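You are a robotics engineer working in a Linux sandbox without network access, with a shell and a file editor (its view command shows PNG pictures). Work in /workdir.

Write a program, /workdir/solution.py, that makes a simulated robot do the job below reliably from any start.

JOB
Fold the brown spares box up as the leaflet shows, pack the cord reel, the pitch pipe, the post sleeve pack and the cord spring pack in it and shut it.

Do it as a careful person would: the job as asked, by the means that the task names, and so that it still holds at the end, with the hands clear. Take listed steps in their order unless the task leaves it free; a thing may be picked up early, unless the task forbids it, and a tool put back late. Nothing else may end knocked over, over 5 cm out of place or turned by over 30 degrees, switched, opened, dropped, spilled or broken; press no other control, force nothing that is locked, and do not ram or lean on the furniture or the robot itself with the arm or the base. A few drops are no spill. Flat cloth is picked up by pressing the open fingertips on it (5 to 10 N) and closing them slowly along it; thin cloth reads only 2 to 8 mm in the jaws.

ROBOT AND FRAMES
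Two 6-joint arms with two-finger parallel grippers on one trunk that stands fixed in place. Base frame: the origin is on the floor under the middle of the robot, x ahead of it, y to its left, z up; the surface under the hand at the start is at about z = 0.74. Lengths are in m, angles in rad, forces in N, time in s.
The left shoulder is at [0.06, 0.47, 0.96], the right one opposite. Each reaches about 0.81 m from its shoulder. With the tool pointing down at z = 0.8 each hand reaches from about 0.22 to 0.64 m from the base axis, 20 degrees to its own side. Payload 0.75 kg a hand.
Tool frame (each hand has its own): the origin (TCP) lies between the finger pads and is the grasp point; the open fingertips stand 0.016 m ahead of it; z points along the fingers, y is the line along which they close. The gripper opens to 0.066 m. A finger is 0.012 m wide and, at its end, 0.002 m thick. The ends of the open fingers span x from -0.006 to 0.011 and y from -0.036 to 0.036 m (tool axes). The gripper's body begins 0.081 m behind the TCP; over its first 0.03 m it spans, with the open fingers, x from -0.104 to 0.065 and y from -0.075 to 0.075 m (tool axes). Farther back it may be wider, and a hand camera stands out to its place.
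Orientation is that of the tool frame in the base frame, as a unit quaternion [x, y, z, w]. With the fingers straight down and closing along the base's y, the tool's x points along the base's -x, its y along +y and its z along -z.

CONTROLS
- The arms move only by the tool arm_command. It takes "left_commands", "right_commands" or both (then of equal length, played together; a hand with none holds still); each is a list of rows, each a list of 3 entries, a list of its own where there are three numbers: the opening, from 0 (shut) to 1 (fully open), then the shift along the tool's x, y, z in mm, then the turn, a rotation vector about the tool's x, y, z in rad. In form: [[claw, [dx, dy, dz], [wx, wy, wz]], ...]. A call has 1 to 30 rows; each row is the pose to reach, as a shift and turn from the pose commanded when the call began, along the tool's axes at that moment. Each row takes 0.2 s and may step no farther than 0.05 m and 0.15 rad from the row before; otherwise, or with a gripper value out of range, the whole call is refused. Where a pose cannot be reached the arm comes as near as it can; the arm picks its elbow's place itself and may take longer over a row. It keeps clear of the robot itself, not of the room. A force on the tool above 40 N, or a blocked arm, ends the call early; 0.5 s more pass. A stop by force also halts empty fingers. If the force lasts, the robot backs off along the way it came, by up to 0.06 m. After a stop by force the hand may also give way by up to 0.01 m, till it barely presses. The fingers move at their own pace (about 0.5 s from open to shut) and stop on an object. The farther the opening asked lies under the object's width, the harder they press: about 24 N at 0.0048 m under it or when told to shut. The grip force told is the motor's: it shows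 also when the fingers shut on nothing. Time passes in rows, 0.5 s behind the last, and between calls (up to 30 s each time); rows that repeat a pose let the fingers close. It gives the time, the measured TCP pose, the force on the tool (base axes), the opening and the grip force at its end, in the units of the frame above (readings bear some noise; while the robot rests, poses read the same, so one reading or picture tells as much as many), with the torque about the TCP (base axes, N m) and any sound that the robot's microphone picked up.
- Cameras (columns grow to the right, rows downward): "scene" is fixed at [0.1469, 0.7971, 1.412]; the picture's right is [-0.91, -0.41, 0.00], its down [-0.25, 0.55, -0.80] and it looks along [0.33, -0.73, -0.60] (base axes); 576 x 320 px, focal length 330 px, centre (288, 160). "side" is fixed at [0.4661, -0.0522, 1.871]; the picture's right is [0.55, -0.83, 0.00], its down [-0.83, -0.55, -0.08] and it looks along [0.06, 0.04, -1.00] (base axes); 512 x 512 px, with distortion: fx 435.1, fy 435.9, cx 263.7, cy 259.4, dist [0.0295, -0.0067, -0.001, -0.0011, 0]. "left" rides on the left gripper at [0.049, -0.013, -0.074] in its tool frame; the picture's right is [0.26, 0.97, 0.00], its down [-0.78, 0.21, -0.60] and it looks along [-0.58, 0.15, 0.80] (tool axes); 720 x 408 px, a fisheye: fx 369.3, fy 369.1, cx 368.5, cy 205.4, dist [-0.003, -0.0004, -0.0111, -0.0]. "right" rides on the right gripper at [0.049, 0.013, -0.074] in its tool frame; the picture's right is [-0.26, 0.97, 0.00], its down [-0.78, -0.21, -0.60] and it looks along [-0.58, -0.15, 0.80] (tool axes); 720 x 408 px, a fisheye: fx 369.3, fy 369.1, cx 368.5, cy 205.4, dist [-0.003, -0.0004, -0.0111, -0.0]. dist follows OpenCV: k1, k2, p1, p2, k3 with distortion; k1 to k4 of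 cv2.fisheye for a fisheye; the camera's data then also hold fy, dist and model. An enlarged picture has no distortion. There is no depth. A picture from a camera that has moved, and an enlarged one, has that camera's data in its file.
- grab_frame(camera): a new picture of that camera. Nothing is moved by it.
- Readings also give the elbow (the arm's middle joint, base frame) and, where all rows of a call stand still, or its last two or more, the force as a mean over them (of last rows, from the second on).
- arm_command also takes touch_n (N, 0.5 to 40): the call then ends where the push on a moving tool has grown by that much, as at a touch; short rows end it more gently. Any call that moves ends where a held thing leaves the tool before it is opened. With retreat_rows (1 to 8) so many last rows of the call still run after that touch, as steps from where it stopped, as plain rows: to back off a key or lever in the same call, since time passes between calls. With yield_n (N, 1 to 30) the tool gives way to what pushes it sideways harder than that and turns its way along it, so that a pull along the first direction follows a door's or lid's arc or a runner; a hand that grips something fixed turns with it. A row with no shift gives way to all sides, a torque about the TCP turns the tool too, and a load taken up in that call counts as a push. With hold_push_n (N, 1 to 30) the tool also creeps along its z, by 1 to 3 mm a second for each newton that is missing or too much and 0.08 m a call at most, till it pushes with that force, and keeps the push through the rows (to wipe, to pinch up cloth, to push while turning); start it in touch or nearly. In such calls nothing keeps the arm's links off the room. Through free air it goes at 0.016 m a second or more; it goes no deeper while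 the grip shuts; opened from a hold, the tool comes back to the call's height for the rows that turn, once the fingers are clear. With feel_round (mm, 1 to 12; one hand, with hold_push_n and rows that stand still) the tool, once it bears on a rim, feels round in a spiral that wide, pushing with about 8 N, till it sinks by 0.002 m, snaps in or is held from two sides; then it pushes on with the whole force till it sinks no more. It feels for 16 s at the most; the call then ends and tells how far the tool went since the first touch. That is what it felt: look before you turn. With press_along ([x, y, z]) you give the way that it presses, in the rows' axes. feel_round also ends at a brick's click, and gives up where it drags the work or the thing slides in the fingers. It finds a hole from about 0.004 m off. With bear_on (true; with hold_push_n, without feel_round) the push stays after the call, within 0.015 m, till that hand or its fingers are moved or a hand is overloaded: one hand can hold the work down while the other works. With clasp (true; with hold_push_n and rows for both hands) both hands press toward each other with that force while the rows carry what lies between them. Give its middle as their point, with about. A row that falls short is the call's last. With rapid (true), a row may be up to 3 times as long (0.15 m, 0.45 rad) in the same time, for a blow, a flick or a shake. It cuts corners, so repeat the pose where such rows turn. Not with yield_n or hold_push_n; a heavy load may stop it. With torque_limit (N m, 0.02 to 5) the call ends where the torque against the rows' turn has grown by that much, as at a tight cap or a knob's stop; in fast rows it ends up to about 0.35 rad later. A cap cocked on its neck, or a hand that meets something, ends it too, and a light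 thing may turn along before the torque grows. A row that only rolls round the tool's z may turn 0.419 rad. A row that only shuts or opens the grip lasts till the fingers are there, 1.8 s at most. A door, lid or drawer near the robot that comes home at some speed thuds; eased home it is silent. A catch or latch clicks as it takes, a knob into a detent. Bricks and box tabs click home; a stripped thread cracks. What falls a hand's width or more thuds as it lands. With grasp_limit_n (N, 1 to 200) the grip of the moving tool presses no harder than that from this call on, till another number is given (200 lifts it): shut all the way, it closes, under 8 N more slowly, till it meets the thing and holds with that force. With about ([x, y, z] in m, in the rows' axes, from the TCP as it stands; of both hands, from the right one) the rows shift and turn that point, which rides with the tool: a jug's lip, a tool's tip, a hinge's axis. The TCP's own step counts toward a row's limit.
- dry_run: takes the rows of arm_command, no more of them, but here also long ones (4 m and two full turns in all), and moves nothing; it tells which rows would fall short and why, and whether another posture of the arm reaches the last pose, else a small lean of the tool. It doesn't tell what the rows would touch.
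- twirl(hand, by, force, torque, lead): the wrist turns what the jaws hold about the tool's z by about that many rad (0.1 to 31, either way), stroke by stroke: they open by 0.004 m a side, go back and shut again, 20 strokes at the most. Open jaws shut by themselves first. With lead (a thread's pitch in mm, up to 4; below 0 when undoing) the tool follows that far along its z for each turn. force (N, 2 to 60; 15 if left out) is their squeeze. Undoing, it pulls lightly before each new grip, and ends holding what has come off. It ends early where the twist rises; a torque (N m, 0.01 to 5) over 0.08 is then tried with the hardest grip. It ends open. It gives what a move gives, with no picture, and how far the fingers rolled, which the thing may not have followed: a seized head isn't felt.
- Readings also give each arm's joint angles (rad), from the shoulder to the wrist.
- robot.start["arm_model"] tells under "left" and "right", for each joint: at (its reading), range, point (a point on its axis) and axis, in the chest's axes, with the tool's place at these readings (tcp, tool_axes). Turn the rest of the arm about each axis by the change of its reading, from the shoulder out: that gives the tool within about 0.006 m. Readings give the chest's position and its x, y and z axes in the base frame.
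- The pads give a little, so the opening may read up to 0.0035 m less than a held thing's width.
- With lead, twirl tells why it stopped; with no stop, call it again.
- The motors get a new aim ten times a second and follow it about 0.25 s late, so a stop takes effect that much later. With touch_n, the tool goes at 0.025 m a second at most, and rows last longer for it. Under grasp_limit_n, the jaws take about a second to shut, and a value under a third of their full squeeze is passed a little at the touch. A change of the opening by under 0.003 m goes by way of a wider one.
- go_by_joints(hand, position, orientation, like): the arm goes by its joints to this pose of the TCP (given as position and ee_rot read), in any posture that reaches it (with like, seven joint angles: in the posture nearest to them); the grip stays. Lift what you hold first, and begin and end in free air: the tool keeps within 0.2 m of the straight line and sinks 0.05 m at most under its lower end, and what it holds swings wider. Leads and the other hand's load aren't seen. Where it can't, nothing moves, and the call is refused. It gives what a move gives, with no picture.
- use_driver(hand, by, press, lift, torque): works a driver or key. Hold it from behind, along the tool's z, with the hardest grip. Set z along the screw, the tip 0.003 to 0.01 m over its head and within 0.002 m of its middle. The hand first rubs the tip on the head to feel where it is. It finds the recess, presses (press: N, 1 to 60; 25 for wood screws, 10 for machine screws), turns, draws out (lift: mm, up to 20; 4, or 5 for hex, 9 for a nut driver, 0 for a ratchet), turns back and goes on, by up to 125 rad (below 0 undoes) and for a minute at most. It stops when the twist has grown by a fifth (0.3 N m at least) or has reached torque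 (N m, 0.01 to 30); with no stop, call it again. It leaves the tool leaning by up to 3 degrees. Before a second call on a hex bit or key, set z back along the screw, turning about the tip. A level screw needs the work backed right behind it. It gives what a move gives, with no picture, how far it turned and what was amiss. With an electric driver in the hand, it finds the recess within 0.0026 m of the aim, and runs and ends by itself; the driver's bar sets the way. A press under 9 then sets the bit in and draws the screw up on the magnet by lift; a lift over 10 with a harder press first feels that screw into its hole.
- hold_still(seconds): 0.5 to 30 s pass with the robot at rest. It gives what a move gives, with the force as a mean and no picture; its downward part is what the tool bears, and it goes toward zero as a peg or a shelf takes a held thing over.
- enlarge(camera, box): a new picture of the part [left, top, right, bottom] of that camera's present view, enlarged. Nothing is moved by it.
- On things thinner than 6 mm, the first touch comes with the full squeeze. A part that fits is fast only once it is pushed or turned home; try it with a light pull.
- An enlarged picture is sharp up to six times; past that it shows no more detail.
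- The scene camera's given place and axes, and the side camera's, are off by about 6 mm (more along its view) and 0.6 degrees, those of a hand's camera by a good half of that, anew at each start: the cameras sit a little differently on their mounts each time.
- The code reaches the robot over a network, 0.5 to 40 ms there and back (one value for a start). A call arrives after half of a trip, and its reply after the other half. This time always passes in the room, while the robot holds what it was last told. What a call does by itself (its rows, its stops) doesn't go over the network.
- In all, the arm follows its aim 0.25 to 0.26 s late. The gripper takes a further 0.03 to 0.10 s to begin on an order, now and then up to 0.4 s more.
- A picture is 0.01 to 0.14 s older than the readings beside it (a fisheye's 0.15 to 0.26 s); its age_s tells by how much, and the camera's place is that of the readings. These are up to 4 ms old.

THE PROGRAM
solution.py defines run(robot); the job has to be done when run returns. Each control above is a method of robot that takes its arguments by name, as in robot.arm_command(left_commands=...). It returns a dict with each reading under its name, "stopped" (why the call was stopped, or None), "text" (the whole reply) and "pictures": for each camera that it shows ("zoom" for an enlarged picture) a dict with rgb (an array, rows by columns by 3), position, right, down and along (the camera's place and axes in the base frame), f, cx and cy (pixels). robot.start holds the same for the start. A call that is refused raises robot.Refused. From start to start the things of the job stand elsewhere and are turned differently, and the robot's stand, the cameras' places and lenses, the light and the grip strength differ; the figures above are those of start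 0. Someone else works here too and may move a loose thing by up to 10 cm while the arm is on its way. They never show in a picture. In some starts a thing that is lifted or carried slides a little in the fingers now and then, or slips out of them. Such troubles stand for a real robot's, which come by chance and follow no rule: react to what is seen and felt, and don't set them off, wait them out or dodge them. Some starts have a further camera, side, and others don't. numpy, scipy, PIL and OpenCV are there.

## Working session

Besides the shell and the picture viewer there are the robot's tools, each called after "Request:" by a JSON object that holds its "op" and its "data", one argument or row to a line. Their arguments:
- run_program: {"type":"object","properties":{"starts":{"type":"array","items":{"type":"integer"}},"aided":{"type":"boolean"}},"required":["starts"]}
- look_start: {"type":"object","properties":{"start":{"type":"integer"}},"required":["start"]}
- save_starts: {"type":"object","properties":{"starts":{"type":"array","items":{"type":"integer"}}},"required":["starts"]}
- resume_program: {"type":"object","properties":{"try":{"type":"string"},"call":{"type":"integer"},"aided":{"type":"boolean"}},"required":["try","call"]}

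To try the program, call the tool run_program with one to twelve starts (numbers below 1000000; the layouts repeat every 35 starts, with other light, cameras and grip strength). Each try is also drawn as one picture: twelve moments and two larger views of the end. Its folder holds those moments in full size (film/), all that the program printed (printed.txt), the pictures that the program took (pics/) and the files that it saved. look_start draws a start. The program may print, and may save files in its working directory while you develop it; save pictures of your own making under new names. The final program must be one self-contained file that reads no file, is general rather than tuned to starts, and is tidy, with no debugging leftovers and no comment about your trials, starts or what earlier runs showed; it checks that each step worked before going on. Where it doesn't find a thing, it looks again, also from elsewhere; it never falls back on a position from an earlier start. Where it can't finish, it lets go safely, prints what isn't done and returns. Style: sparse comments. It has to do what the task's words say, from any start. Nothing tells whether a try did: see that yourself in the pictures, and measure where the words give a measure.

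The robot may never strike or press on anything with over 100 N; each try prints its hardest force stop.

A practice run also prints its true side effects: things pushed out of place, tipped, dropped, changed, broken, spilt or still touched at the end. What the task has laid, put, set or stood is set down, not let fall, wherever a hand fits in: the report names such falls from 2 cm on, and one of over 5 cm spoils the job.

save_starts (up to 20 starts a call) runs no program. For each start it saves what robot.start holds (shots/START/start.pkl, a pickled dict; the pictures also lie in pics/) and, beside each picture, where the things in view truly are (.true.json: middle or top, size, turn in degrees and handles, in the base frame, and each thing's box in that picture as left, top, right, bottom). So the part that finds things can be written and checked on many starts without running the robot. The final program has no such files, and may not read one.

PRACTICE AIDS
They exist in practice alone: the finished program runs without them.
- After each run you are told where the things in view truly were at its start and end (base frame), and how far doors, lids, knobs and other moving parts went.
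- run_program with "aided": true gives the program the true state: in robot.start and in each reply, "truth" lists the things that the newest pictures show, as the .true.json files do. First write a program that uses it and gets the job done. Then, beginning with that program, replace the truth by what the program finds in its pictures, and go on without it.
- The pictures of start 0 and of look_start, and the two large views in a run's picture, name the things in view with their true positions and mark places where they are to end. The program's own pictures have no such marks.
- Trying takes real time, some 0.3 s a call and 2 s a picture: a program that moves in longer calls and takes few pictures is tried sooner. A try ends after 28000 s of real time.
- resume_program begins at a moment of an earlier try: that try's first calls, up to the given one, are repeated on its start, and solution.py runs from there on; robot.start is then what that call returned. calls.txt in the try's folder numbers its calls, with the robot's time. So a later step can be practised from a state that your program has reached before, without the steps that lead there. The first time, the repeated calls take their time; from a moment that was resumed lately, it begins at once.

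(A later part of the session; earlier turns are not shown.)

```bash
cd /workdir && cat src/c_box.py src/e_fold.py
```

```text
# ---------------------------------------------------------------- the box

def mirrored(half):
    return half + [(-x, y) for x, y in half[::-1]]


# parent, a point of the crease, the way out from it, and the outline, all in mm on the flat blank
PANELS = {
    'base': ('table', (-98, 0), (1, 0), mirrored([(96.5, -86.6), (96.5, 86.6)])),
    'front_wall': ('base', (0, -86.6), (0, -1), mirrored([(97.8, -137.5), (97.8, -86.6)])),
    'wall_top': ('front_wall', (0, -137.5), (0, -1), mirrored([(93.6, -144.3), (93.6, -137.5)])),
    'inner_wall': ('wall_top', (0, -144.3), (0, -1), mirrored([
        (35.8, -193.3), (37.9, -196.1), (68.8, -196.1), (70.8, -193.3), (90.7, -193.3), (93.3, -144.3)])),
    'back_wall': ('base', (0, 86.6), (0, 1), mirrored([(96.5, 86.6), (96.2, 137.5)])),
    'lid': ('back_wall', (0, 137.5), (0, 1), mirrored([(92, 137.5), (92, 300.5)])),
    'flap': ('lid', (0, 300.5), (0, 1), mirrored([(86.6, 300.5), (75, 342.5)])),
}
SIDES = {1: 'far', -1: 'near'}
for _s, _name in SIDES.items():
    for _part, _parent, _crease, _out, _outline in (
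            ('side', 'base', (96.5, 0), (1, 0), [(96.5, -83.3), (147.3, -83.3), (147.3, 83.3), (96.5, 83.3)]),
            ('front_ear', _name + '_side', (0, -83.3), (0, -1),
             [(99.7, -142.3), (135.4, -142.3), (145.3, -122.3), (145.3, -83.3), (99.7, -83.3)]),
            ('back_ear', _name + '_side', (0, 83.3), (0, 1),
             [(99.7, 83.3), (145.3, 83.3), (145.3, 121.5), (135.4, 141.2), (99.7, 141.2)]),
            ('wing', 'lid', (92, 0), (1, 0), [(92, 144), (100.1, 145.2), (109, 151.2), (117.2, 160.5), (126.1, 173.9),
                                              (134.5, 190.6), (134.5, 276.5), (92, 293.3)])):
        PANELS[f'{_name}_{_part}'] = (_parent, A(_crease) * [_s, 1], A(_out) * [_s, 1], (A(_outline) * [_s, 1])[::_s])
LID_PARTS = ('back_wall', 'lid', 'flap', 'far_wing', 'near_wing')
INDEX = {name: k for k, name in enumerate(PANELS)}


def borders(step, phase):
    """Points along the borders of all panels: their panels, places and directions."""
    rows = []
    for k, (*_, outline) in enumerate(PANELS.values()):
        corners = A(outline, float)
        for a, b in zip(corners, np.roll(corners, -1, 0)):
            n = int(np.ceil(np.linalg.norm(b - a) / step - phase))
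            rows += [(k, *(a + (b - a) * (i + phase) / n), 1.5, *unit(b - a), 0) for i in range(n)]
    rows = A(rows)
    return rows[:, 0].astype(int), rows[:, 1:4], rows[:, 4:]


CORNERS, EDGES = borders(50, 0), borders(6, 0.5)


class Box:
    """Box axes, in mm: x towards the side that starts far from the robot, y towards the lid, z up from the table.

    The state is x, y and yaw in the base frame, then the angle of each panel's crease in degrees."""

    def __init__(self, state, mirror=None):
        self.state = np.r_[state, np.zeros(3 + len(PANELS) - len(state))]
        self.pose = self.state[:3]
        self.mirror = mirror or (1 if np.cos(state[2]) > 0 else -1)

    def __getitem__(self, panel):
        return self.state[3 + INDEX[panel]]

    @property
    def lid_turn(self):
        return self['back_wall'] + self['lid']

    def changed(self, by):
        return Box(self.state + by, self.mirror)

    def placed(self, pose):
        return Box(np.r_[pose, self.state[3:]], self.mirror)

    def bent(self, **angles):
        return Box([*self.pose, *(angles.get(name, self[name]) for name in PANELS)], self.mirror)

    def moved_to(self, x, y, turn):
        """At x, with y counted towards the front wall and the far side turned that way by turn."""
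        yaw = (0 if self.mirror > 0 else np.pi) - self.mirror * rad(turn)
        return self.placed([x, -self.mirror * y, self.pose[2] + wrap(yaw - self.pose[2])])

    def along(self, x, y, z=0.0):
        return rot_z(self.pose[2]) @ [self.mirror * x, y, z]

    def at(self, x, y, z=0.0):
        return A([*self.pose[:2], TABLE]) + self.along(x, y, z) * MM

    def local(self, p):
        return (p - self.at(0, 0)) @ rot_z(self.pose[2]) * [self.mirror, 1, 1] / MM

    def leaning(self, heading, lean):
        return leaning(bearing(self.along(np.cos(rad(heading)), np.sin(rad(heading)))), lean)

    @cached_property
    def frames(self):
        """For each panel, the matrix and shift that take points of the flat blank to the base frame."""
        frames = {'table': (rot_z(self.pose[2]) * [self.mirror, 1, 1] * MM, self.at(0, 0))}
        for name, (parent, crease, out, _) in PANELS.items():
            M, shift = frames[parent]
            turn, crease = rot(A([out[1], -out[0], 0]) * rad(self[name])), A([*crease, 1.5])
            frames[name] = M @ turn, shift + M @ (crease - turn @ crease)
        return [A([frames[name][k] for name in PANELS]) for k in (0, 1)]

    def points(self, panels, places):
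        return np.einsum('...ij,...j->...i', self.frames[0][panels], places) + self.frames[1][panels]

    def on(self, panel, x, y, z=1.5):
        return self.points(INDEX[panel], A([x, y, z], float))

    def way(self, panel, x, y, z=0.0):
        return unit(self.frames[0][INDEX[panel]] @ [x, y, z])

    def outlines(self):
        return self.points(*CORNERS[:2])


def painted(outlines, shape):
    """The mask of all panels, from their outlines in pixels."""
    mask = np.zeros(shape, np.uint8)
    for corners in np.split(np.round(outlines * 16).astype(np.int32), np.flatnonzero(np.diff(CORNERS[0])) + 1):
        cv2.fillPoly(mask, [corners], 1, shift=4)
    return mask


# ---------------------------------------------------------------- folding

def ear_name(side, end):
    return f'{SIDES[side]}_{"back" if end > 0 else "front"}_ear'


def easiest(arm, path, slants=(0,)):
    """Of the ways (sign, slant) to hold the jaws, the one that keeps the arm best off its limits along path(way)."""
    def strain(way):
        joints = [arm.solve(g.p, g.R) for g in path(way)]
        if any(q is None for q in joints) or np.abs(np.diff(joints, axis=0)).max(initial=0) > 1.6:
            return 9
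        room = min(np.minimum(joints - Q_LOW, Q_HIGH - joints).min(), *(15 * off_platform(arm.body(q)) - 0.21 for q in joints))
        return 0.3 * abs(way[1] - slants[0]) + 0.01 * np.abs(joints).max(0)[5] - min(room, 0.25)
    return min(product((1, -1), slants), key=strain)


def tip_extent(R, way):
    return 0.006 * abs(way @ R[:, 0]) + 0.002 * abs(way @ R[:, 1])


def touching_with(R, way, p):
    """Where the tip is when its corner that is foremost along way is at p."""
    return p - R[:, :2] @ (np.sign(way @ R[:, :2]) * [0.006, 0.0015])


def standing(p, R):
    """Where the tip is when its lowest corner is at p."""
    return p + Z * tip_extent(R, Z)


def reaching(arm, points):
    """A nearly upright hand that reaches all the points."""
    way = np.mean(points, 0) - arm.shoulder
    for roll, lean in product((0, 45, -45, 90, -90, 135, -135), sorted(range(-20, 50, 5), key=lambda lean: abs(lean - 11))):
        R = leaning(bearing(way), lean, roll)
        if all(arm.easy(p + Z * up, R) is not None for p in points for up in (0, 0.12)):
            return R
    raise Failed(f'the {arm.name} hand does not reach {points[0].round(3)}')


def pinching(box, panel, spot, way, grip, back):
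    """The goal of jaws that lie either side of a panel, drawn back from the spot by so many mm."""
    sign, slant = way
    R = frame(box.way(panel, slant, -1), box.way(panel, 0, 0, sign))
    return Goal(box.on(panel, *spot) - R[:, 2] * back * MM, R, grip)


class Hook:
    """A hand whose fingers close across a crease. Places are those of the outer finger's pad, from the crease."""

    def __init__(self, arm, crease, out, slant, lean, length):
        self.arm, self.crease, self.out, self.slant = arm, crease, out, slant
        self.roll = {}
        for self.sign in (1, -1):
            self.lean(lean)
            q = arm.solve(self.at(length, 0).p, self.R)
            self.roll[self.sign] = 9 if q is None else abs(q[5])
        self.sign = min(self.roll, key=self.roll.get)
        self.lean(lean)

    def lean(self, degrees):
        self.R = rot(cross(self.out, Z) * -rad(degrees)) @ frame(self.slant - Z, self.out * self.sign)

    def at(self, outward, up, opening=66, force=None):
        pad = standing(self.crease + (self.out * outward + Z * up) * MM, self.R)
        return Goal(pad - self.R[:, 1] * self.sign * opening * MM / 2, self.R, opening / 66, force)

    def measured(self):
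        p, R = self.arm.pose
        pad = p + R[:, 1] * self.sign * self.arm.width / 2 - Z * tip_extent(R, Z) - self.crease
        return pad @ self.out / MM, pad[2] / MM


class Folder:
    """The moves that fold the box. Each begins and ends with the hands free."""
    pressed = False

    def __init__(self, robot):
        self.rig, self.box = Rig(robot), None

    @property
    def front(self):
        return self.rig.right if self.box.mirror > 0 else self.rig.left

    @property
    def back(self):
        return self.rig.left if self.box.mirror > 0 else self.rig.right

    def approach(self, goals, height=0.1):
        """Brings the hands close, then makes sure that the box has stayed where it was."""
        self.rig.travel(goals, height)
        self.rig.settle(*goals)
        if not self.rig.sees(self.box, goals):
            raise Failed('the box has moved')

    def reaches(self, step, placed):
        rig, box = self.rig, self.box
        self.rig, self.box = Rehearsal(rig), placed
        try:
            step()
            return True
        except Failed:
            return False
        finally:
            self.rig, self.box = rig, box

    def drag(self, to):
        """Draws the blank over the table under two fingertips."""
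        box, rig = self.box, self.rig
        spots = {self.front: (0, -20), self.back: (0, 240)}
        turns = {a: reaching(a, [box.at(*s, 3), to.at(*s, 3)]) for a, s in spots.items()}

        pull = {a: unit(to.at(*s) - box.at(*s)) * 2.5 for a, s in spots.items()}
        far = max(np.linalg.norm(to.at(*s) - box.at(*s)) for s in spots.values())

        def on(share):
            b = box.changed((to.state - box.state) * share)
            return {a: [Goal(standing(b.at(*s, 3), turns[a]), force=pull[a] * (share > 0) - Z * 6.5)] for a, s in spots.items()}

        self.approach({a: Goal(box.at(*s, 20), turns[a], 0) for a, s in spots.items()})
        rig.move(on(0), speed=0.05, wait=1)
        self.note('pressed', self.front, None)
        self.note('pressed', self.back)
        for gone in [d for d in (0.006, 0.016, *np.arange(0.035, far, 0.03)) if d < far - 0.004] + [far, far]:
            rig.move(on(gone / far), speed=0.05)
            self.note('dragged', self.front, None)
            self.note('dragged', self.back, None)
            for a in spots:
                pull[a] += np.clip((a.aim[0] - a.pose[0]) * [500, 500, 0], -2.5, 2.5)
        rig.rise(*spots)
        self.box = to

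    def hold(self, arm, spot, heading, lean):
        """The goal above the spot where a hand will hold the card down."""
        self.holder, self.spot = arm, self.box.at(*spot, 3)
        return {arm: Goal(self.spot + Z * 0.015, self.box.leaning(heading, lean), 0)}

    def bear(self, force=10, against=0):
        return [Goal(standing(self.spot, self.holder.aim[1]), force=against - Z * force)]

    def start_side(self, side):
        """Pinches a back ear across its width, one finger in the slit, and turns the side up enough to leave a gap."""
        box, rig, arm = self.box, self.rig, self.back
        hook = Hook(arm, box.at(side * 96.5, 109), box.along(side, 0), box.along(0, -0.45 - 0.25 * side), 6.5, 50)
        self.approach({arm: hook.at(56.5, 12, 52), **self.hold(self.front, (side * 55, -45), 90, 35)})
        rig.move({arm: [hook.at(56.5, 0, 45.8, -Z)], self.holder: self.bear(0) + self.bear(9)}, speed=0.03, wait=1, grasp_limit_n=30)
        self.note('down', arm, None)
        rig.move({arm: [hook.at(48, 0, 45.8, -Z - hook.out * 5)]}, speed=0.03, wait=1)
        self.note('edge', arm, None)
        hook.lean(-1)
        rig.move({arm: [hook.at(48.5, 0, 45.8, -Z * 3 - hook.out * 2)]}, speed=0.03, wait=1)
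        self.note('level', arm, None)
        hook.lean(0)
        held = hook.at(48.8, 0, 45.6)
        rig.go(arm, held.p, held.R, 39 / 66, -Z * 2, wait=3)
        self.note('shut', arm, None)
        if not rig.holds(arm, 42, 48):
            rig.go(arm, grip=48.5 / 66, force=0 * Z, wait=2, grasp_limit_n=200)
            raise Failed('the finger did not find the slit')

        def rolled(degrees, opening):
            at, turn = box.at(side * 96.5, 0, 1.5), rot(cross(hook.out, Z) * rad(degrees))
            return Goal(at + turn @ (held.p - at), turn @ held.R, opening / 66, 0 * Z)

        rig.move({arm: [rolled(5, 39)]}, speed=0.02)
        rig.move({arm: [rolled(17, 39), rolled(29, 39)]}, speed=0.05, wait=5)
        self.note('rolled', arm)
        rig.move({arm: [rolled(20, 39), rolled(11, 39)]}, speed=0.06)
        rig.move({arm: [rolled(11, 48.5)]}, wait=2, grasp_limit_n=200)
        rig.go(arm, arm.aim[0] + Z * 0.015, speed=0.05)
        rig.rise(*rig.arms)
        self.box = box.bent(**{SIDES[side] + '_side': 8})

    def fold_side(self, side):
        """Hooks a side that stands a little off the table and lays it over, while the other hand holds the card down."""
        box, rig, name, length = self.box, self.rig, SIDES[side] + '_side', 50.8
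        if side > 0:
            arm, y, slant, holding = self.front, -55, 0.5, self.hold(self.back, (-30, 0), -90, 40)
        else:
            arm, y, slant, holding = self.back, 25, -0.2, self.hold(self.front, (40, -40), 90, 40)
        top, force, seconds = (160, 7, 6) if box[name] < 60 else (166, 10, 9)
        hook = Hook(arm, box.at(side * 96.5, y), box.along(side, 0), box.along(0, slant), 10, length)
        self.approach({arm: hook.at(length + 7, 20), **holding})

        def behind(angle, r, force):
            c, s = np.cos(rad(angle)), np.sin(rad(angle))
            return hook.at(r * c + 1.5 * s, r * s + 1.5 - 1.5 * c, force=force * (Z * c - hook.out * s))

        push = -hook.out * 5
        path = [hook.at(length + 7, 1.5), hook.at(length - 1, 1.5, force=push)]
        rig.move({arm: path, self.holder: self.bear(0) + self.bear(13, -push / 2)}, speed=0.04)
        path = [hook.at(length * np.cos(rad(a)) - 1, length * np.sin(rad(a)) - low, force=push + Z) for a, low in ((20, 7), (35, 8), (50, 10))]
        rig.move({arm: path}, speed=0.04)
        self.note('50', arm)
        path = [behind(angle, length - 12, 4) for angle in range(70, top, 15)] + [behind(top, length - 12, force)]
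        rig.move({arm: path, self.holder: self.bear(13, -push / 2) * 4 + self.bear(10)}, speed=0.06, wait=int(seconds * 5))
        self.note('top', arm)
        rig.move({arm: [behind(angle, length - 10, 0) for angle in (140, 120, 100, 75)]}, speed=0.1)
        rig.rise(*rig.arms)
        self.box = box.bent(**{name: 88})

    def fold_ear(self, side, end):
        """Turns an ear round its corner and pinches it towards its wall. Left short of square, it would jam the end wall."""
< truncated lines 326-370 >
...   return hook.at(*(tip + across * opening), opening, -Z * 3)

        self.approach({arm: hook.at(122, 12, 0), self.back: wall.at(15, 28, 30)})
        rig.move({self.back: [wall.at(1.5, 28, 0)]}, wait=3)
        rig.move({self.back: [wall.at(1.5, 62, 0)]}, speed=0.05, wait=1)
        rig.move({arm: [hook.at(116, 7, 0), hook.at(100, 7, 0)]}, speed=0.05)
        self.note('under', arm)
        rig.move({arm: [behind(13, 4, 6, 0), behind(20, 6, 10, 0)], self.back: [wall.at(1.5, 40, 0), wall.at(1.5, 28, 0, -Z * 4)]}, speed=0.04)
        rig.move({arm: [behind(34, 9, 16, 0), behind(50, 10, 17, 0), behind(70, 10, 17, 20), behind(90, 10, 17, 40)]}, speed=0.05)
        self.note(17, arm)
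        rig.move({arm: [behind(90, 35, 45, 52), behind(90, 62, 72, 60)]}, speed=0.05)
        self.note(72, arm)
        for top, roll, lean, s in (85, 96, 32, 40), (96, 120, 18, 43), (96, 140, 5, 45), (96, 155, -2, 46):
            rig.move({arm: [astride(top, roll, lean, s)]}, speed=0.05)
            self.note(roll, arm)
        hook.lean(-5)
        rig.move({arm: [hook.at(1.5, 11, 27, 0 * Z)]}, speed=0.05)
        self.squeeze_wall(hook)
        rig.move({arm: [hook.at(8, 14, 24, 0 * Z)], self.back: [wall.at(12, 28, 24, 0 * Z)]}, wait=3)
        self.note('open', arm)
        rig.rise(*rig.arms)
        self.box = box.bent(**{name: 90 for name in PANELS if 'front' in name or name.endswith(('side', 'top', 'inner_wall'))})

    def squeeze_wall(self, hook):
        """Squeezes the rolled wall and rocks the jaws, which draws the tabs over their slots and down."""
        rig, arm = self.rig, hook.arm
        hook.lean(5)
        rig.move({arm: [Goal(grip=0), Goal(hook.at(1.5, 11, 10).p, hook.R, force=0 * Z)]}, speed=0.03, wait=2)
        self.note('squeezed', arm)
        for _ in range(5):
            if rig.holds(arm, 0, 9.3):
                break
            rig.go(arm, wait=3)
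            self.note('more', arm)
        hook.lean(-7)
        rig.move({arm: [Goal(R=hook.R), Goal(force=-Z * 6)]}, speed=0.03, wait=2)
        self.note('rocked', arm)

    def press_tabs(self):
        box, rig, arm = self.box, self.rig, self.front
        top = box.at(0, -81, 54)
        along = Hook(arm, top, box.along(1, 0), 0 * Z, 0, 0)
        self.approach({arm: Goal(top + Z * 0.012, along.R, 0.6)})
        rig.move({arm: [Goal(top, force=-Z * 13)]}, speed=0.04, wait=6)
        self.note('press', arm)
        rig.rise(arm)
        self.pressed = rig.clicks > 1
        if not self.pressed:
            across = Hook(arm, box.at(45, -86.6), box.along(0, -1), 0 * Z, 0, 0)
            self.approach({arm: across.at(12, 13, 34)})
            self.squeeze_wall(across)
            rig.move({arm: [across.at(8, 14, 24, 0 * Z)]}, wait=3)
            rig.rise(arm)

    def side_grasp(self, box, sign, force=0):
        R = frame(box.way('base', 0, 0.5, -1), box.way('base', sign, 0))
        return Goal(box.on('base', 96.5, -36, 28.5), R, 0, -Z * force)

    def take_side(self, later=(), sign=0):
        """The front hand takes the far side between its jaws, pointing to the lid, and bears down on it."""
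        rig, arm = self.rig, self.front
        sign = sign or easiest(arm, lambda way: [self.side_grasp(b, way[0]) for b in (self.box, *later)])[0]
        grasp = self.side_grasp(self.box, sign)
        self.approach({arm: Goal(grasp.p, grasp.R, 0.55)})
        rig.move({arm: [grasp]}, wait=3)
        self.note('side taken', arm)
        if not rig.holds(arm, 1, 6):
            raise Failed('the side is not between the jaws')
        rig.go(arm, force=-Z * 5, speed=0.05)
        return sign

    def leave_side(self):
        self.rig.go(self.front, force=0 * Z, speed=0.05)
        self.rig.go(self.front, grip=0.45, wait=3)
        self.rig.rise(self.front)

    def slide(self, to):
        """Moves the tray over the table by its far side."""
        way = [self.box.changed((to.state - self.box.state) * share) for share in np.linspace(0, 1, 7)]
        sign = self.take_side(way)
        self.rig.move({self.front: [self.side_grasp(b, sign) for b in way]}, speed=0.08, wait=1, carrying=True)
        self.box = to
        self.leave_side()

    def raise_lid(self):
        """Draws lid and back wall up by the flap and holds them till their creases have set. The tray is tipped to free a flat lid."""
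        box, rig, arm = self.box, self.rig, self.back
        wall, lid, flap = (box[name] for name in LID_PARTS[:3])
        first = box.bent(base=np.clip(18 - 1.2 * wall - lid, 0, 18), flap=max(flap, 42 - wall - lid))
        if flap > 30:
            stages = [(0, max(wall, 50), max(lid, 22), 38), (0, 70, 26, 20)]
        else:
            stages = [(9, 0, 15, 28), (0, 3, 25, 12), (0, 20, 32, -4), (0, 42, 35, -18), (0, 64, 37, -32), (0, 86, 38, -45)]
        shapes = [box.bent(base=t, back_wall=w, lid=l, flap=f) for t, w, l, f in stages if w + l > wall + lid]
        rest = box.bent(back_wall=45, lid=19, flap=flap - 10 if flap > 30 else -22)
        spot, slip = A([50 if first['base'] else -30, 322]), A([0, 0.12 * (first['flap'] - flap)])

        def holding(b, way, grip=0, back=0):
            return pinching(b, 'flap', spot + slip * (b is not first), way, grip, back)

        def side(b, force=0):
            return self.side_grasp(b, held, force)

        held = self.take_side(sign=box.mirror)
        way = easiest(arm, lambda way: [holding(first, way, back=60)] + [holding(b, way) for b in [first] + shapes], (0.27, 0.1, 0.45))
        ready = holding(first, way, 0.9, 60)
        over = first.on('flap', *spot) - first.bent(flap=flap).on('flap', *spot)
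        rig.swing({arm: Goal(ready.p + Z * 0.1, ready.R, 0.9)})
        if first['base']:
            rig.move({self.front: [side(box.bent(base=first['base'] * share)) for share in (0.5, 1)]}, speed=0.06, carrying=True)
        rig.move({arm: [Goal(ready.p - over), Goal(holding(first, way).p - over)]})
        self.note('before', arm, pic=True)
        rig.move({arm: [Goal(grip=0.3), holding(first, way)]}, speed=0.03, wait=3)
        self.note('pinched', arm, pic=True)
        if not rig.holds(arm, 1, 12):
            raise Failed('the flap is not between the jaws')
        for b in shapes:
            rig.move({arm: [holding(b, way)], self.front: [side(b, 0 if b['base'] else 6)]}, speed=0.08)
            self.note(f'{b["back_wall"]}', arm, pic=True)
        rig.go(arm, wait=35)
        self.note('held', arm, pic=True)
        rig.move({arm: [holding(b, way) for b in shapes[-2::-1] if b['back_wall'] > 55] + [holding(rest, way)]}, speed=0.1)
        rig.move({arm: [Goal(grip=0.6)]}, wait=2)
        rig.move({arm: [holding(rest, way, 0.6, 45)]})
        self.note('free', arm, pic=True)
        self.box = rest
        rig.rise(arm, height=0.28)
        self.leave_side()

    def bend(self, panel, spot, slants, stages, seconds, rest, away, slack=0):
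        """Pinches a panel of the raised lid and turns it about its crease through the stages (hinge angles)."""
        box, rig, arm = self.box, self.rig, self.back

        def holding(b, way, grip=0, back=0):
            return pinching(b, panel, spot, way, grip, back)

        def coming(way):
            ready = holding(box, way, 1, 75)
            return [Goal(ready.p + box.along(0, 0.045, 0.05), ready.R, 1), ready, holding(box, way, 1)]

        shapes = [box.bent(**stage) for stage in stages if stage[panel] > box[panel] + 5]
        way = easiest(arm, lambda way: coming(way) + [holding(b, way) for b in shapes], slants)
        rig.swing({arm: coming(way)[0]})
        rig.move({arm: coming(way)[1:]})
        self.note('before', arm, shape=box)
        rig.move({arm: [Goal(grip=0)]}, wait=4)
        self.note('pinched', arm)
        if not rig.holds(arm, 1, 12):
            raise Failed('the card is not between the jaws')
        rig.move({arm: [holding(b, way) for b in shapes]}, speed=0.08, wait=int(seconds * 5))
        self.note('bent', arm, pic=True, shape=shapes[-1])
        self.box = box.bent(**{panel: rest})
        back = [holding(b, way) for b in shapes[-2::-1] if b[panel] > rest + 10]
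        rig.move({arm: back + [holding(self.box.bent(lid=box['lid'] - slack), way)]}, speed=0.1)
        rig.move({arm: [Goal(grip=0.5)]}, wait=2)
        rig.move({arm: [Goal(holding(self.box, way, back=back_off).p) for back_off in (0, away)]})
        self.note('free', arm, shape=self.box)

    def bend_wing(self, side):
        """Turns a wing in and then pinches it against the lid. Left short of square, it would land on the side."""
        rig, arm, wing = self.rig, self.back, SIDES[side] + '_wing'
        self.take_side()
        if self.box[wing] < 72:
            stages = [{wing: angle} for angle in (25, 50, 75, 95, 115, 135, 151)]
            self.bend(wing, (side * 125, 263), -side * A([0.5, 0.35, 0.65, 0.25]), stages, 4, 94, 60)
            rig.go(arm, arm.aim[0] + self.box.way('lid', 0, 1) * 0.05)

        def astride(way, angle, loose=0, aside=0, back=0):
            half = rad(180 - angle) / 2
            opening = 62 * np.sin(half) + 3 / np.cos(half) + loose
            spot = side * (99 + aside - 31 * np.cos(half)), 257
            return pinching(self.box.bent(**{wing: -np.degrees(half)}), wing, spot, way, opening / 66, back)

        def coming(way):
            return [astride(way, 90, 16, 40, 100), astride(way, 90, 16, 40), astride(way, 90, 16)]

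        def closing(way):
            return [astride(way, angle) for angle in (95, 110, 125, 145, 160, 168)]

        way = easiest(arm, lambda way: coming(way) + closing(way), -side * A([0.25, 0.1, 0.4, 0]))
        rig.swing({arm: coming(way)[0]})
        rig.move({arm: coming(way)[1:]})
        self.note('beside', arm, pic=True)
        rig.move({arm: closing(way)}, speed=0.035, wait=35)
        self.note('flat', arm, pic=True)
        leaving = (145, 3), (125, 6), (110, 10), (100, 18), (100, 18, 40), (100, 18, 40, 70)
        rig.move({arm: [astride(way, *stage) for stage in leaving]}, speed=0.1)
        self.box = self.box.bent(**{wing: 96})
        rig.rise(arm, height=0.26)
        self.leave_side()

    def bend_flap(self):
        wall, lid = self.box['back_wall'], self.box['lid']
        drop = max(0, wall + lid - 39)
        stages = [dict(flap=flap, back_wall=wall - drop * share * 0.1, lid=lid - drop * share * 0.9)
                  for flap, share in ((25, 0.14), (50, 0.35), (75, 0.6), (97, 0.8), (118, 1))]
        self.take_side()
        self.bend('flap', (-35, 316), (0.4, 0.5, 0.25, 0.1), stages, 4, 65, 42, 0.7 * drop)
        self.rig.rise(self.back, height=0.28)
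        self.leave_side()

    def push_lid(self):
        """Pushes the lid over close to its crease, so that the back wall stands first; the other hand backs the box."""
        box, rig, arm = self.box, self.rig, self.back
        stop = Hook(self.front, box.at(0, -88), box.along(0, -1), 0 * Z, 52, 0)
        push = Hook(arm, box.at(0, 88), box.along(0, 1), 0 * Z, 45, 0)
        clear = max(150, box.local(box.outlines())[:, 1].max() - 55)

        def pushing(wall, lid, up, force):
            shape = box.bent(back_wall=wall, lid=lid)
            return Goal(shape.on('lid', 0, 137.5 + up, 0), push.R, 0, shape.way('lid', 0, 0, 1) * force)

        rig.swing({arm: push.at(clear + 20, 260, 0)})
        rig.move({arm: [push.at(clear, 100, 0)]})
        self.approach({self.front: stop.at(12, 30, 0), arm: push.at(clear, 19, 0)})
        rig.move({self.front: [stop.at(2, 30, 0)], arm: [push.at(65, 19, 0), push.at(63, 42, 0)]}, speed=0.1)
        self.note('behind', arm, pic=True)
        push.lean(50)
        stages = (52, 32, 17, 1), (68, 37, 17, 2), (85, 41, 17, 3), (90, 45, 18, 4), (90, 54, 25, 4), (90, 62, 34, 3.5)
        rig.move({arm: [pushing(*stage) for stage in stages], self.front: [Goal(force=box.along(0, 0.7 * s[3])) for s in stages]},
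                 speed=0.04, wait=2)
        self.note('pushed', arm)
        if rig.lag(arm, box.along(0, -1)) > 0.0095:
            rig.move({arm: [pushing(68, 37, 17, 0), push.at(63, 42, 0), push.at(65, 19, 0), push.at(clear, 19, 0)]}, speed=0.08)
            raise Failed('the lid does not go down between the sides')
        self.box = box.bent(back_wall=90, lid=62)

    def tuck_flap(self):
        """One jaw takes the lid over while the other turns the flap in; the second hand backs the box."""
        box, rig, arm = self.box, self.rig, self.front
        tuck = Hook(arm, box.at(0, -88), box.along(0, -1), 0 * Z, 15, 0)
        stop = Hook(self.back, box.at(0, 88), box.along(0, 1), 0 * Z, 50, 0)

        def on_lid(lid, behind, lean, opening, force):
            _, y, z = box.local(box.bent(lid=lid).on('lid', 0, 300.5 - behind, 0))
            tuck.lean(lean)
            return tuck.at(opening * np.cos(rad(lean)) - 88 - y, z - opening * np.sin(rad(lean)), opening, force)

        def astride(lid, flap, push=0, down=0):
            lean = max(6, lid - 63)
            across, deep = 37 * np.cos(rad(lean + 90 - lid)), 37 * np.sin(rad(lean + 90 - lid))
            ahead = ((deep - 1.5) * np.cos(rad(flap)) + 1.5) / np.sin(rad(flap))
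            return on_lid(lid, across - ahead, lean, 37, box.along(0, push, -down))

        rig.move({arm: [Goal(force=0 * Z), tuck.at(45, 40, 0), tuck.at(40, 170, 37), on_lid(48, 14, 6, 37, 0 * Z)]})
        rig.move({arm: [on_lid(51, 14, 6, 37, 0 * Z)]}, speed=0.06)
        rig.settle(arm, within=0.002)
        self.note('above', arm, pic=True, shape=box)
        rig.move({arm: [on_lid(60, 15, 6, 37, 0 * Z), astride(69, 55, 0, 0.5)]}, speed=0.06)
        self.note('caught', arm, pic=True)
        rig.move({self.back: [stop.at(-20, 85, 0, 0 * Z), stop.at(14, 62, 0), stop.at(10, 45, 0), stop.at(-1, 45, 0)]}, speed=0.08)
        self.note('backed', self.back)
        for lid, flap, force in (70, 85, 2.5), (70, 106, 4.5), (75, 108, 4.5), (80.5, 104, 4):
            rig.move({arm: [astride(lid, flap, force, 1)], self.back: [Goal(force=box.along(0, -force))]}, speed=0.04)
            self.note(f'{lid} {flap}', arm)
        rig.make_up(arm, -Z)
        self.note('deep', arm, pic=True)
        self.note('stop', self.back)
        down = -arm.force[2]
        rig.move({arm: [astride(80.5, 88, 0, down)], self.back: [Goal(force=0 * Z)]}, speed=0.02)
        self.note('eased', arm, pic=True)
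        self.note('stop', self.back)
        rig.move({arm: [on_lid(83, 30, 0, 37, -Z * down)]}, speed=0.03)
        self.note('turned', arm, pic=True)
        rig.move({arm: [on_lid(90.5, 33, -5, 37, -Z * 0.5)]}, speed=0.03)
        rig.make_up(arm, -Z)
        rig.move({arm: [Goal()]}, wait=40)
        self.note('pressed', arm, pic=True)
        rig.move({arm: [on_lid(80, 33, -5, 37, 0 * Z)], self.back: [stop.at(12, 46, 0)]}, speed=0.04)
        self.note('free', arm, pic=True)
        rig.rise(*rig.arms, height=0.12)
        self.box = box.bent(back_wall=89, lid=91, flap=88)
```

```bash
cd /workdir && cat src/f_pack.py src/g_job.py
```

```text
# ---------------------------------------------------------------- packing

OVER_THINGS, OVER_WALLS = 0.034, 0.064


def gripping(p, R):
    """Where the fingertips are when they hold a thing whose foot is at p."""
    return p + R[:, 2] * [1, 1, 0] * 0.007 + Z * (0.005 + 0.02 * abs(R[2, 1]))


def looking(p, R):
    return gripping(p, R) + R @ [0.018, 0, -0.085]


def carries(arm, R, route, turn):
    """Whether the arm follows the route without a jump, turning the thing on the first leg."""
    poses = [(route[0] + (route[1] - route[0]) * s, rot_z(turn * s) @ R) for s in np.linspace(0, 1, 9)]
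    joints = [arm.easy(gripping(p, R), R) for p, R in poses + [(p, poses[-1][1]) for p in route[2:]]]
    return all(q is not None for q in joints) and np.abs(np.diff(joints, axis=0)).max() < 1


class Packer(Folder):
    """Picks the things up and sets them down. A grasp is the hand's orientation, which turns with the thing."""

    def __init__(self, robot):
        super().__init__(robot)
        self.items = [Item(*row) for row in ITEMS]

    def others(self, item):
        return [i for i in self.items if i is not item and i.p is not None]

    def grasps(self, arm, item, most=45):
        """The grasps that the arm reaches, each with its cost; the most upright and roomy first."""
        tops = [i.corners(*i.p[:2], i.yaw)[1] for i in self.others(item)]
        card = self.box.points(*EDGES[:2])[::3]
        near = np.vstack([[Z * 9], card[card[:, 2] > TABLE + 0.01], *tops, *((c + np.roll(c, 1, 0)) / 2 for c in tops)])
        headings = range(0, 360, 20) if item.round else np.degrees(item.yaw) + A([0, 180])
        found = []
        for heading, lean, tilt in product(headings, range(-min(most, 30), most + 1, 5), (0, 6, -6, 12, -12)[:5 if most else 1]):
            R = leaning(heading, lean) @ rot(X * rad(tilt))
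            q = arm.easy(gripping(item.p, R), R)
            if q is not None and all(arm.easy(p, R) is not None for p in (gripping(item.p + Z * 0.04, R), looking(item.p, R))):
                tips = [item.p + Z * 0.015 + R[:, 1] * s * (item.size[1] / 2 + 0.012) for s in (1, -1)]
                room = cdist(np.vstack([tips, arm.body(q)]), near).min()
                found.append((abs(lean) + 3 * abs(tilt) + 2 * abs(q[5]) + 1500 * max(0, 0.022 - room), R))
        return sorted(found, key=lambda grasp: grasp[0])

    def carry(self, item, plan):
        """plan() gives the arm, the grasp, the route of the thing's foot, and its turn about the vertical."""
        rig, was = self.rig, item.p
        arm, R = plan()[:2]
        rig.rise(arm, height=0.12)
        if not item.find(rig.look_from({arm: Goal(looking(item.p, R), R, 1)})):
            item.p = None
            raise Failed(f'the {item.name} is not where it was')
        if np.linalg.norm(item.p - was) > 0.015:
            raise Failed(f'the {item.name} has moved')

        arm, R, route, turn = plan()
        at, opening = gripping(item.p, R), min(1, (item.size[1] + 0.017) / FULL_OPEN)
        rig.swing({arm: Goal(at - R[:, 2] * 0.06, R, opening)})
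        rig.go(arm, at - R[:, 2] * 0.03)
        rig.settle(arm)
        if not item.lies_there(rig.look(arm)):
            raise Failed(f'the {item.name} has moved')
        rig.go(arm, at, speed=0.06)
        rig.go(arm, grip=0, wait=4)
        item.p, down = None, rot_z(turn) @ R
        self.check_grip(arm, item)
        rig.move({arm: [Goal(at + Z * 0.01), Goal(gripping(route[0], R))]}, speed=0.06, carrying=True)
        rig.move({arm: [Goal(gripping(p, down), down) for p in route[1:-1]]}, speed=0.12, carrying=True)
        rig.settle(arm, within=0.002)
        self.check_grip(arm, item)
        rig.go(arm, gripping(route[-1], down), force=-Z, speed=0.06, carrying=True, wait=1)
        rig.make_up(arm, -Z, 3)
        self.check_grip(arm, item)
        rig.go(arm, grip=(item.size[1] + 0.009) / FULL_OPEN, force=0 * Z, wait=3)
        item.p, item.yaw = A([*route[-1][:2], TABLE]), item.yaw + turn
        rig.go(arm, arm.aim[0] - down[:, 2] * 0.03, speed=0.08)
        rig.rise(arm, height=0.12)

    def check_grip(self, arm, item):
        self.note_item(f'width {arm.width * 1000:.1f}', item)
        if not -0.006 < arm.width - item.size[1] < 0.003:
            raise Failed(f'the {item.name} is not between the jaws')

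    def by_nearness(self, item):
        return sorted(self.rig.arms, key=lambda a: np.linalg.norm(a.shoulder - item.p))

    def upright(self, item, within):
        arm = self.by_nearness(item)[0]
        return np.linalg.norm((item.p - arm.shoulder)[:2]) < within and bool(self.grasps(arm, item, 0))

    def set_aside(self, item, room):
        """Sets it down on the nearest cell of room where a hand can take it from above."""
        def plan():
            arm = self.by_nearness(item)[0]
            reach = np.linalg.norm((GRID - arm.shoulder)[..., :2], axis=2)
            apart = [np.linalg.norm(GRID - i.p, axis=2) > 0.095 for i in self.others(item)]
            spots = GRID[np.all([room, reach > 0.23, reach < 0.53, GRID[..., 1] * arm.side > 0, *apart], 0)]
            spots = spots[np.argsort(np.linalg.norm(spots - item.p, axis=1))]
            for (_, R), to in product(self.grasps(arm, item)[:3], spots[::20]):
                turn = wrap(rad(bearing(to - arm.shoulder) - bearing(item.p - arm.shoulder)))
                route = [item.p + Z * OVER_THINGS, to + Z * OVER_THINGS, to]
                if carries(arm, R, route, turn):
                    return arm, R, route, turn
            raise Failed(f'no place is found to set the {item.name} aside')
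        if self.grasps(self.by_nearness(item)[0], item):
            self.carry(item, plan)
        else:
            self.draw_near(item)

    def draw_near(self, item):
        """Draws a thing that no grasp reaches towards the middle of the arm's range, under a fingertip."""
        rig, arm = self.rig, self.by_nearness(item)[0]
        top = item.p + Z * item.size[2]
        to = top + unit((arm.home - top) * [1, 1, 0]) * 0.06
        R, item.p = reaching(arm, [top, to]), None
        rig.travel({arm: Goal(standing(top + Z * 0.015, R), R, 0)}, height=0.12)
        rig.move({arm: [Goal(standing(top, R), force=-Z * 4), Goal(standing(to, R))]}, speed=0.05)
        rig.rise(arm)

    def put_in(self, item):
        """Brings it in over a side, well in front of the wings, with the hand's large camera turned from the lid."""
        box = self.box

        def plan():
            taken = [i.p for i in self.others(item) if i.packed]
            slots = product((37, -37) if item.round else (46, -46), (31, -28))
            free = [slot for slot in slots if all(np.linalg.norm(box.at(*slot) - p) > 0.045 for p in taken)]
            across, side = box.along(1, 0) if item.round else box.along(0, 1), np.sign(box.local(item.p)[0])
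            for arm in self.by_nearness(item):
                ways = [(cost, R, wrap(rad(bearing(across * s) - bearing(R[:, 1]))))
                        for cost, R in self.grasps(arm, item, 0) for s in (1, -1)]
                ways.sort(key=lambda way: way[0] + 4 * abs(way[2]))
                for (x, y), (_, R, turn) in product(sorted(free, key=lambda slot: -slot[0] * side), ways):
                    route = [item.p + Z * OVER_THINGS, box.at(side * 155, -25) + Z * OVER_THINGS]
                    route += [box.at(*spot) + Z * OVER_WALLS for spot in ((side * 155, -25), (x, -25), (x, y))] + [box.at(x, y, 3)]
                    if rot_z(turn) @ R[:, 0] @ box.along(0, 1) > -0.5 and carries(arm, R, route, turn):
                        return arm, R, route, turn
            raise Failed(f'no hand takes the {item.name} to the box')
        self.carry(item, plan)


# ---------------------------------------------------------------- the job

# x, y towards the front wall and turn of the box for each part of the work
FOLDING, BENDING, PACKING = (0.411, 0.028, 1.5), (0.373, -0.014, -7), (0.39, 0, 90)
LIFTING = {1: (0.4, 0.02, 1), -1: (0.419, 0.04, 2.5)}
STANDING = {1: (0.411, 0.05, 3), -1: (0.421, 0.035, 1.5)}
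NEARBY = A(sorted(product((0, -1, 1), (0, -1, 1), (0, -1, 1, -2, 2)), key=np.linalg.norm))
PLACING_ERRORS = NEARBY[:7] * [0.005, 0.008, 2]
# x, y, z, heading, lean and roll of the left hand; the right one mirrors it
SURVEY = [(0.30, 0.44, 1.04, 0, -5, 15), (0.27, 0.20, 1.04, 10, 0, 15), (0.36, 0.30, 1.04, 70, -5, 15)]
SIGHTS = [(0.415, 0.17, 1.03, -90, -5, 15), (0.33, 0.16, 0.95, 0, 0, 0), (0.30, 0.17, 0.88, -40, 25, 20),
          (0.45, 0.20, 0.86, -100, 30, -25), (0.40, 0.17, 0.93, -30, 10, 100), (0.36, 0.15, 0.84, -30, 0, -20)]


def both(rig, x, y, z, heading, lean, roll, middle=0.0):
    return {a: Goal(A([x, middle + y * a.side, z]), leaning(heading * a.side, lean, roll * a.side), 1) for a in rig.arms}


def eye_at(arm, p, heading, lean):
    """The goal that brings a hand's camera to p."""
    R = leaning(heading, lean, 15 * arm.side)
    return Goal(arm.within_reach(p - R @ [0.046, -0.013 * arm.side, -0.09], R), R, 1)


class Job(Packer):
    todo = 'finding the blank'

    def free_height(self):
        return max(0.12, self.box.outlines()[:, 2].max() - TABLE + 0.05) if self.box else 0.12

    def survey(self, higher=0.0):
        """Views of the whole table."""
        rig, views = self.rig, []
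        rig.rise(*rig.arms, height=self.free_height())
        for k, (x, y, z, *turn) in enumerate(SURVEY):
            views += rig.look_from(both(rig, x + higher / 2, y, z + higher, *turn))
            if k < 2:
                views.append(rig.overview(GRID[::20, ::20].reshape(-1, 3)))
        return views

    def calibrate(self, views, reaches):
        """Looks at the flat blank from many postures to learn the errors of joints and cameras."""
        rig = self.rig
        for sight in SIGHTS:
            views += rig.look_from(both(rig, *sight, np.clip(0.6 * self.box.at(0, 70)[1], -0.04, 0.04)))
            if sight[2] == 0.88:
                views.append(rig.overview(self.box.outlines() * 1.2 - self.box.at(0, 70) * 0.2))
        self.box, errors, misses = calibrate(views, roughly(views, self.box), rig.errors, reaches)
        good = len(misses) > 500 and np.median(misses) < 0.8
        if good:
            rig.errors = errors
            for arm in rig.arms:
                arm.correct(errors[arm.name])
                arm.sight = past_fingers([v for v in views if v.arm is arm])
        self.note_cal(views, misses)
        return good

    def find_blank(self):
        for higher in 0, 0.03, -0.04:
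            views = self.survey(higher)
            self.box = find_box(views, Box([0, 0, 0]))
            if misfit(views, self.box) < 0.3 and self.calibrate(views, (40, 30, 20, 12, 6, 4)):
                return views
        raise Failed('the blank is not found')

    def find(self, item, views=None):
        for higher in 0, 0.03, -0.04:
            if item.find(views or self.survey(higher)):
                return
            views = None
        raise Failed(f'the {item.name} is not found')

    def sights(self, higher):
        """Where the hands look at the box from."""
        box, up = self.box, Z * higher
        if abs(box.along(0, 1)[0]) > 0.7:
            return {a: eye_at(a, A([0.33, 0.21 * a.side, 1.13]) + up, -75 * a.side, 0) for a in self.rig.arms}
        ahead, back = bearing(box.along(0, 1)), bearing(box.along(0, -1))
        if self.free_height() > 0.16:
            return {self.front: eye_at(self.front, box.at(0, -175, 390) + up, ahead, 10),
                    self.back: eye_at(self.back, box.at(-150, 110, 420) + up, bearing(box.along(1, 0)), -10)}
        box = box.moved_to(*FOLDING) if abs(box.local(box.moved_to(*FOLDING).at(0, 0))[:2]).max() > 70 else box
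        return {self.front: eye_at(self.front, box.at(0, -190, 380) + up, ahead, -5),
                self.back: eye_at(self.back, box.at(0, 210, 380) + up, back, -5)}

    def measure(self, loose=()):
        """Finds the box's place and the angles of the loose creases."""
        rig, views, expected = self.rig, [], self.box
        rig.rise(*rig.arms)
        for again in range(3):
            if again:
                views += self.survey(0.02 * (again - 1))
                self.box = max(self.box, Box(find_box(views, self.box).state, self.box.mirror), key=partial(overlap, views))
            else:
                views += rig.look_from(self.sights(0))
                views.append(rig.overview(self.box.outlines() * 1.3 - self.box.at(0, 50) * 0.3))
            self.box, misses = exactly(views, roughly(views, self.box, loose), loose)
            for name in loose:
                if name.endswith('_ear') or name.endswith('_side') and self.box[name] > 45:
                    self.box = self.box.bent(**{name: plainest(views, self.box, name, expected[name])})
            self.note_fit(views, loose, misses)
            if misfit(views, self.box) < 0.04 and np.sum(misses < 1.5) > 60:
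                return views
        raise Failed('the box is not seen as it should be')

    def attempt(self, what, action, loose=(), place=None):
        """Does a step and looks at the result. Gives the reason if it broke off."""
        reason = None
        if place:
            self.bring(place, action)
        self.todo = what
        try:
            action()
        except Failed as failure:
            reason = failure
            self.note_failed(failure)
            self.rig.let_go(self.free_height())
        expected = self.box.lid_turn
        self.measure(loose)
        if abs(self.box.lid_turn - expected) > 25:
            self.measure(loose)
        return reason

    def repeat(self, what, action, done, loose=(), place=None, tries=3, mend=None):
        """Attempts a step again while the result falls short; mend comes between the attempts."""
        reason = None
        for k in range(tries):
            if done():
                return
            if k and mend:
                mend()
            reason = self.attempt(what, action, loose, place)
        if not done():
            raise Failed(reason or 'it did not stay as it was put')

    def bring(self, place, step=None):
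        """Moves the box to the place, unless the step that comes next is in reach already."""
        shift, spread = (self.slide, [0.012, 0.02, 8]) if self.box['front_wall'] > 60 else (self.drag, [0.004, 0.012, 2])

        def there():
            if step:
                return self.reaches(step, self.box)
            return np.all(np.abs(self.box.pose - self.box.moved_to(*place).pose) < [0.015, 0.02, 0.08])

        def move():
            best, most = self.box.moved_to(*place), 0
            for offset in NEARBY * spread if step else ():
                to, *off = (self.box.moved_to(*(place + offset + error)) for error in PLACING_ERRORS)
                if self.reaches(step, to) and self.reaches(partial(shift, to), self.box):
                    margin = 1 + sum(self.reaches(step, box) for box in off)
                    if margin > most:
                        best, most = to, margin
                    if margin > len(off):
                        break
            shift(best)
        self.repeat('moving the box into reach', move, there, tries=6)

    def working_room(self):
        """The cells that the blank and the low parts of the hands will pass over."""
        to, mask = self.box.moved_to(*FOLDING), np.zeros(GRID.shape[:2], np.uint8)
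        way = [self.box.changed((to.state - self.box.state) * share) for share in np.linspace(0, 1, 12)]
        for box in way + [to.moved_to(*place) for place in (*LIFTING.values(), *STANDING.values(), BENDING)]:
            mask |= painted(cells(box.outlines()), mask.shape)
        for place, *spans in (FOLDING, (35, 80), (-360, 0)), (FOLDING, (-170, 160), (-150, 150)), (BENDING, (5, 60), (0, 395)):
            cv2.fillConvexPoly(mask, cv2.convexHull(cells([to.moved_to(*place).at(*corner) for corner in product(*spans)])), 1)
        return cv2.distanceTransform(1 - mask, cv2.DIST_L2, 5) * CELL

    def handle(self, item, what, action, done):
        self.todo, reason = what, None
        for _ in range(6):
            if item.p is None:
                self.find(item)
            if done():
                return
            was = item.p
            try:
                action()
            except Failed as failure:
                reason = failure
                self.note_failed(failure)
                self.rig.let_go(0.12)
                item.p = None if item.p is was else item.p
        raise Failed(reason or 'it did not stay where it was put')

    def clear_table(self, views):
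        """Sets aside the things that lie in the way, or too far off to be taken from above."""
        for item in self.items:
            self.todo = f'finding the {item.name}'
            self.find(item, views)
        clearance = self.working_room()
        ground = from_above(views, lambda v: v.table, 0.01).astype(np.uint8)
        for item in self.items:
            cv2.circle(ground, cells(item.p).tolist(), 14, 1, -1)
        ground |= clearance == 0
        ground = cv2.morphologyEx(ground, cv2.MORPH_CLOSE, np.ones((3, 3)))
        self.room = (cv2.distanceTransform(ground, cv2.DIST_L2, 5) * CELL > 0.055) & (GRID[..., 0] > 0.28)

        def clear(item):
            return clearance[tuple(cells(item.p)[::-1])] > item.size[0] / 2 + 0.012 and self.upright(item, 0.55)

        for item in sorted(self.items, key=lambda i: i.p[0]):
            self.handle(item, f'setting the {item.name} aside', partial(self.set_aside, item, self.room & (clearance > 0.06)),
                        partial(clear, item))

    def fold_tray(self):
        for side, name in SIDES.items():
            self.repeat(f'lifting the {name} side', partial(self.start_side, side), lambda: self.box[name + '_side'] > 4,
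                        [name + '_side'], LIFTING[side], 5)
        for side, name in SIDES.items():
            self.repeat(f'folding the {name} side up', partial(self.fold_side, side), lambda: self.box[name + '_side'] > 79,
                        [name + '_side', ear_name(side, 1), ear_name(side, -1)], STANDING[side])
        self.fold_ears(-1)
        self.repeat('rolling the front wall over', self.roll_front, lambda: self.box['front_wall'] > 80, ['front_wall'], FOLDING)
        self.repeat('pressing the tabs home', self.press_tabs, lambda: self.pressed, tries=4)
        self.fold_ears(1)

    def fold_ears(self, end):
        for side in SIDES:
            ear = ear_name(side, end)
            self.repeat(f'folding the {ear.replace("_", " ")} in', partial(self.fold_ear, side, end), lambda: self.box[ear] > 76,
                        [ear], FOLDING)

    def stand_lid(self):
        def standing_up():
            return self.box['back_wall'] > 25 and (self.box.on('lid', 0, 300)[2] > TABLE + 0.152 or self.box.lid_turn > 90)
        self.repeat('raising the back wall and the lid', self.raise_lid, standing_up, LID_PARTS[:3], BENDING, 4)

    def fold_lid(self):
        self.stand_lid()
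        for side, name in SIDES.items():
            wing, step = name + '_wing', (f'folding the {name} wing in', partial(self.bend_wing, side))
            self.repeat(*step, lambda: self.box[wing] > 75, LID_PARTS, BENDING)
            if self.box[wing] < 88:
                self.attempt(*step, LID_PARTS, BENDING)
        self.repeat('folding the flap in', self.bend_flap, lambda: self.box['flap'] > 45, LID_PARTS, BENDING)

    def inside(self, item):
        x, y, _ = self.box.local(item.p)
        return abs(x) < 80 and abs(y) < 70

    def pack_one(self, item):
        if not self.upright(item, 0.565):
            away = np.abs(GRID[..., 1] - self.box.pose[1]) > 0.2
            return self.set_aside(item, self.room & away)
        self.put_in(item)
        if not item.find(self.measure()):
            item.p = None

    def pack(self):
        self.bring(PACKING)
        for item in self.items:
            self.handle(item, f'packing the {item.name}', partial(self.pack_one, item), partial(self.inside, item))
            item.packed = True

    def shut(self):
        def close():
            self.push_lid()
            self.tuck_flap()

        def mend():
            if self.box.lid_turn < 130:
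                self.fold_lid()

        self.stand_lid()
        self.repeat('shutting the lid', close, lambda: self.box.lid_turn > 174, LID_PARTS, BENDING, 4, mend)

    def begin(self):
        self.clear_table(self.find_blank())
        self.bring(FOLDING)
        self.todo = 'measuring the blank'
        if not self.calibrate([], (15, 8, 5, 4)):
            raise Failed('its outline is not seen well enough')

    def work(self):
        for part in self.begin, self.fold_tray, self.fold_lid, self.pack, self.shut:
            part()


def run(robot):
    job = Job(robot)
    try:
        job.work()
        print('Done: the box is folded, packed and shut.')
    except (Failed, robot.Refused) as failure:
        print(f'Not done: {job.todo} and all that follows it ({failure}).')
        job.rig.let_go(job.free_height())
```

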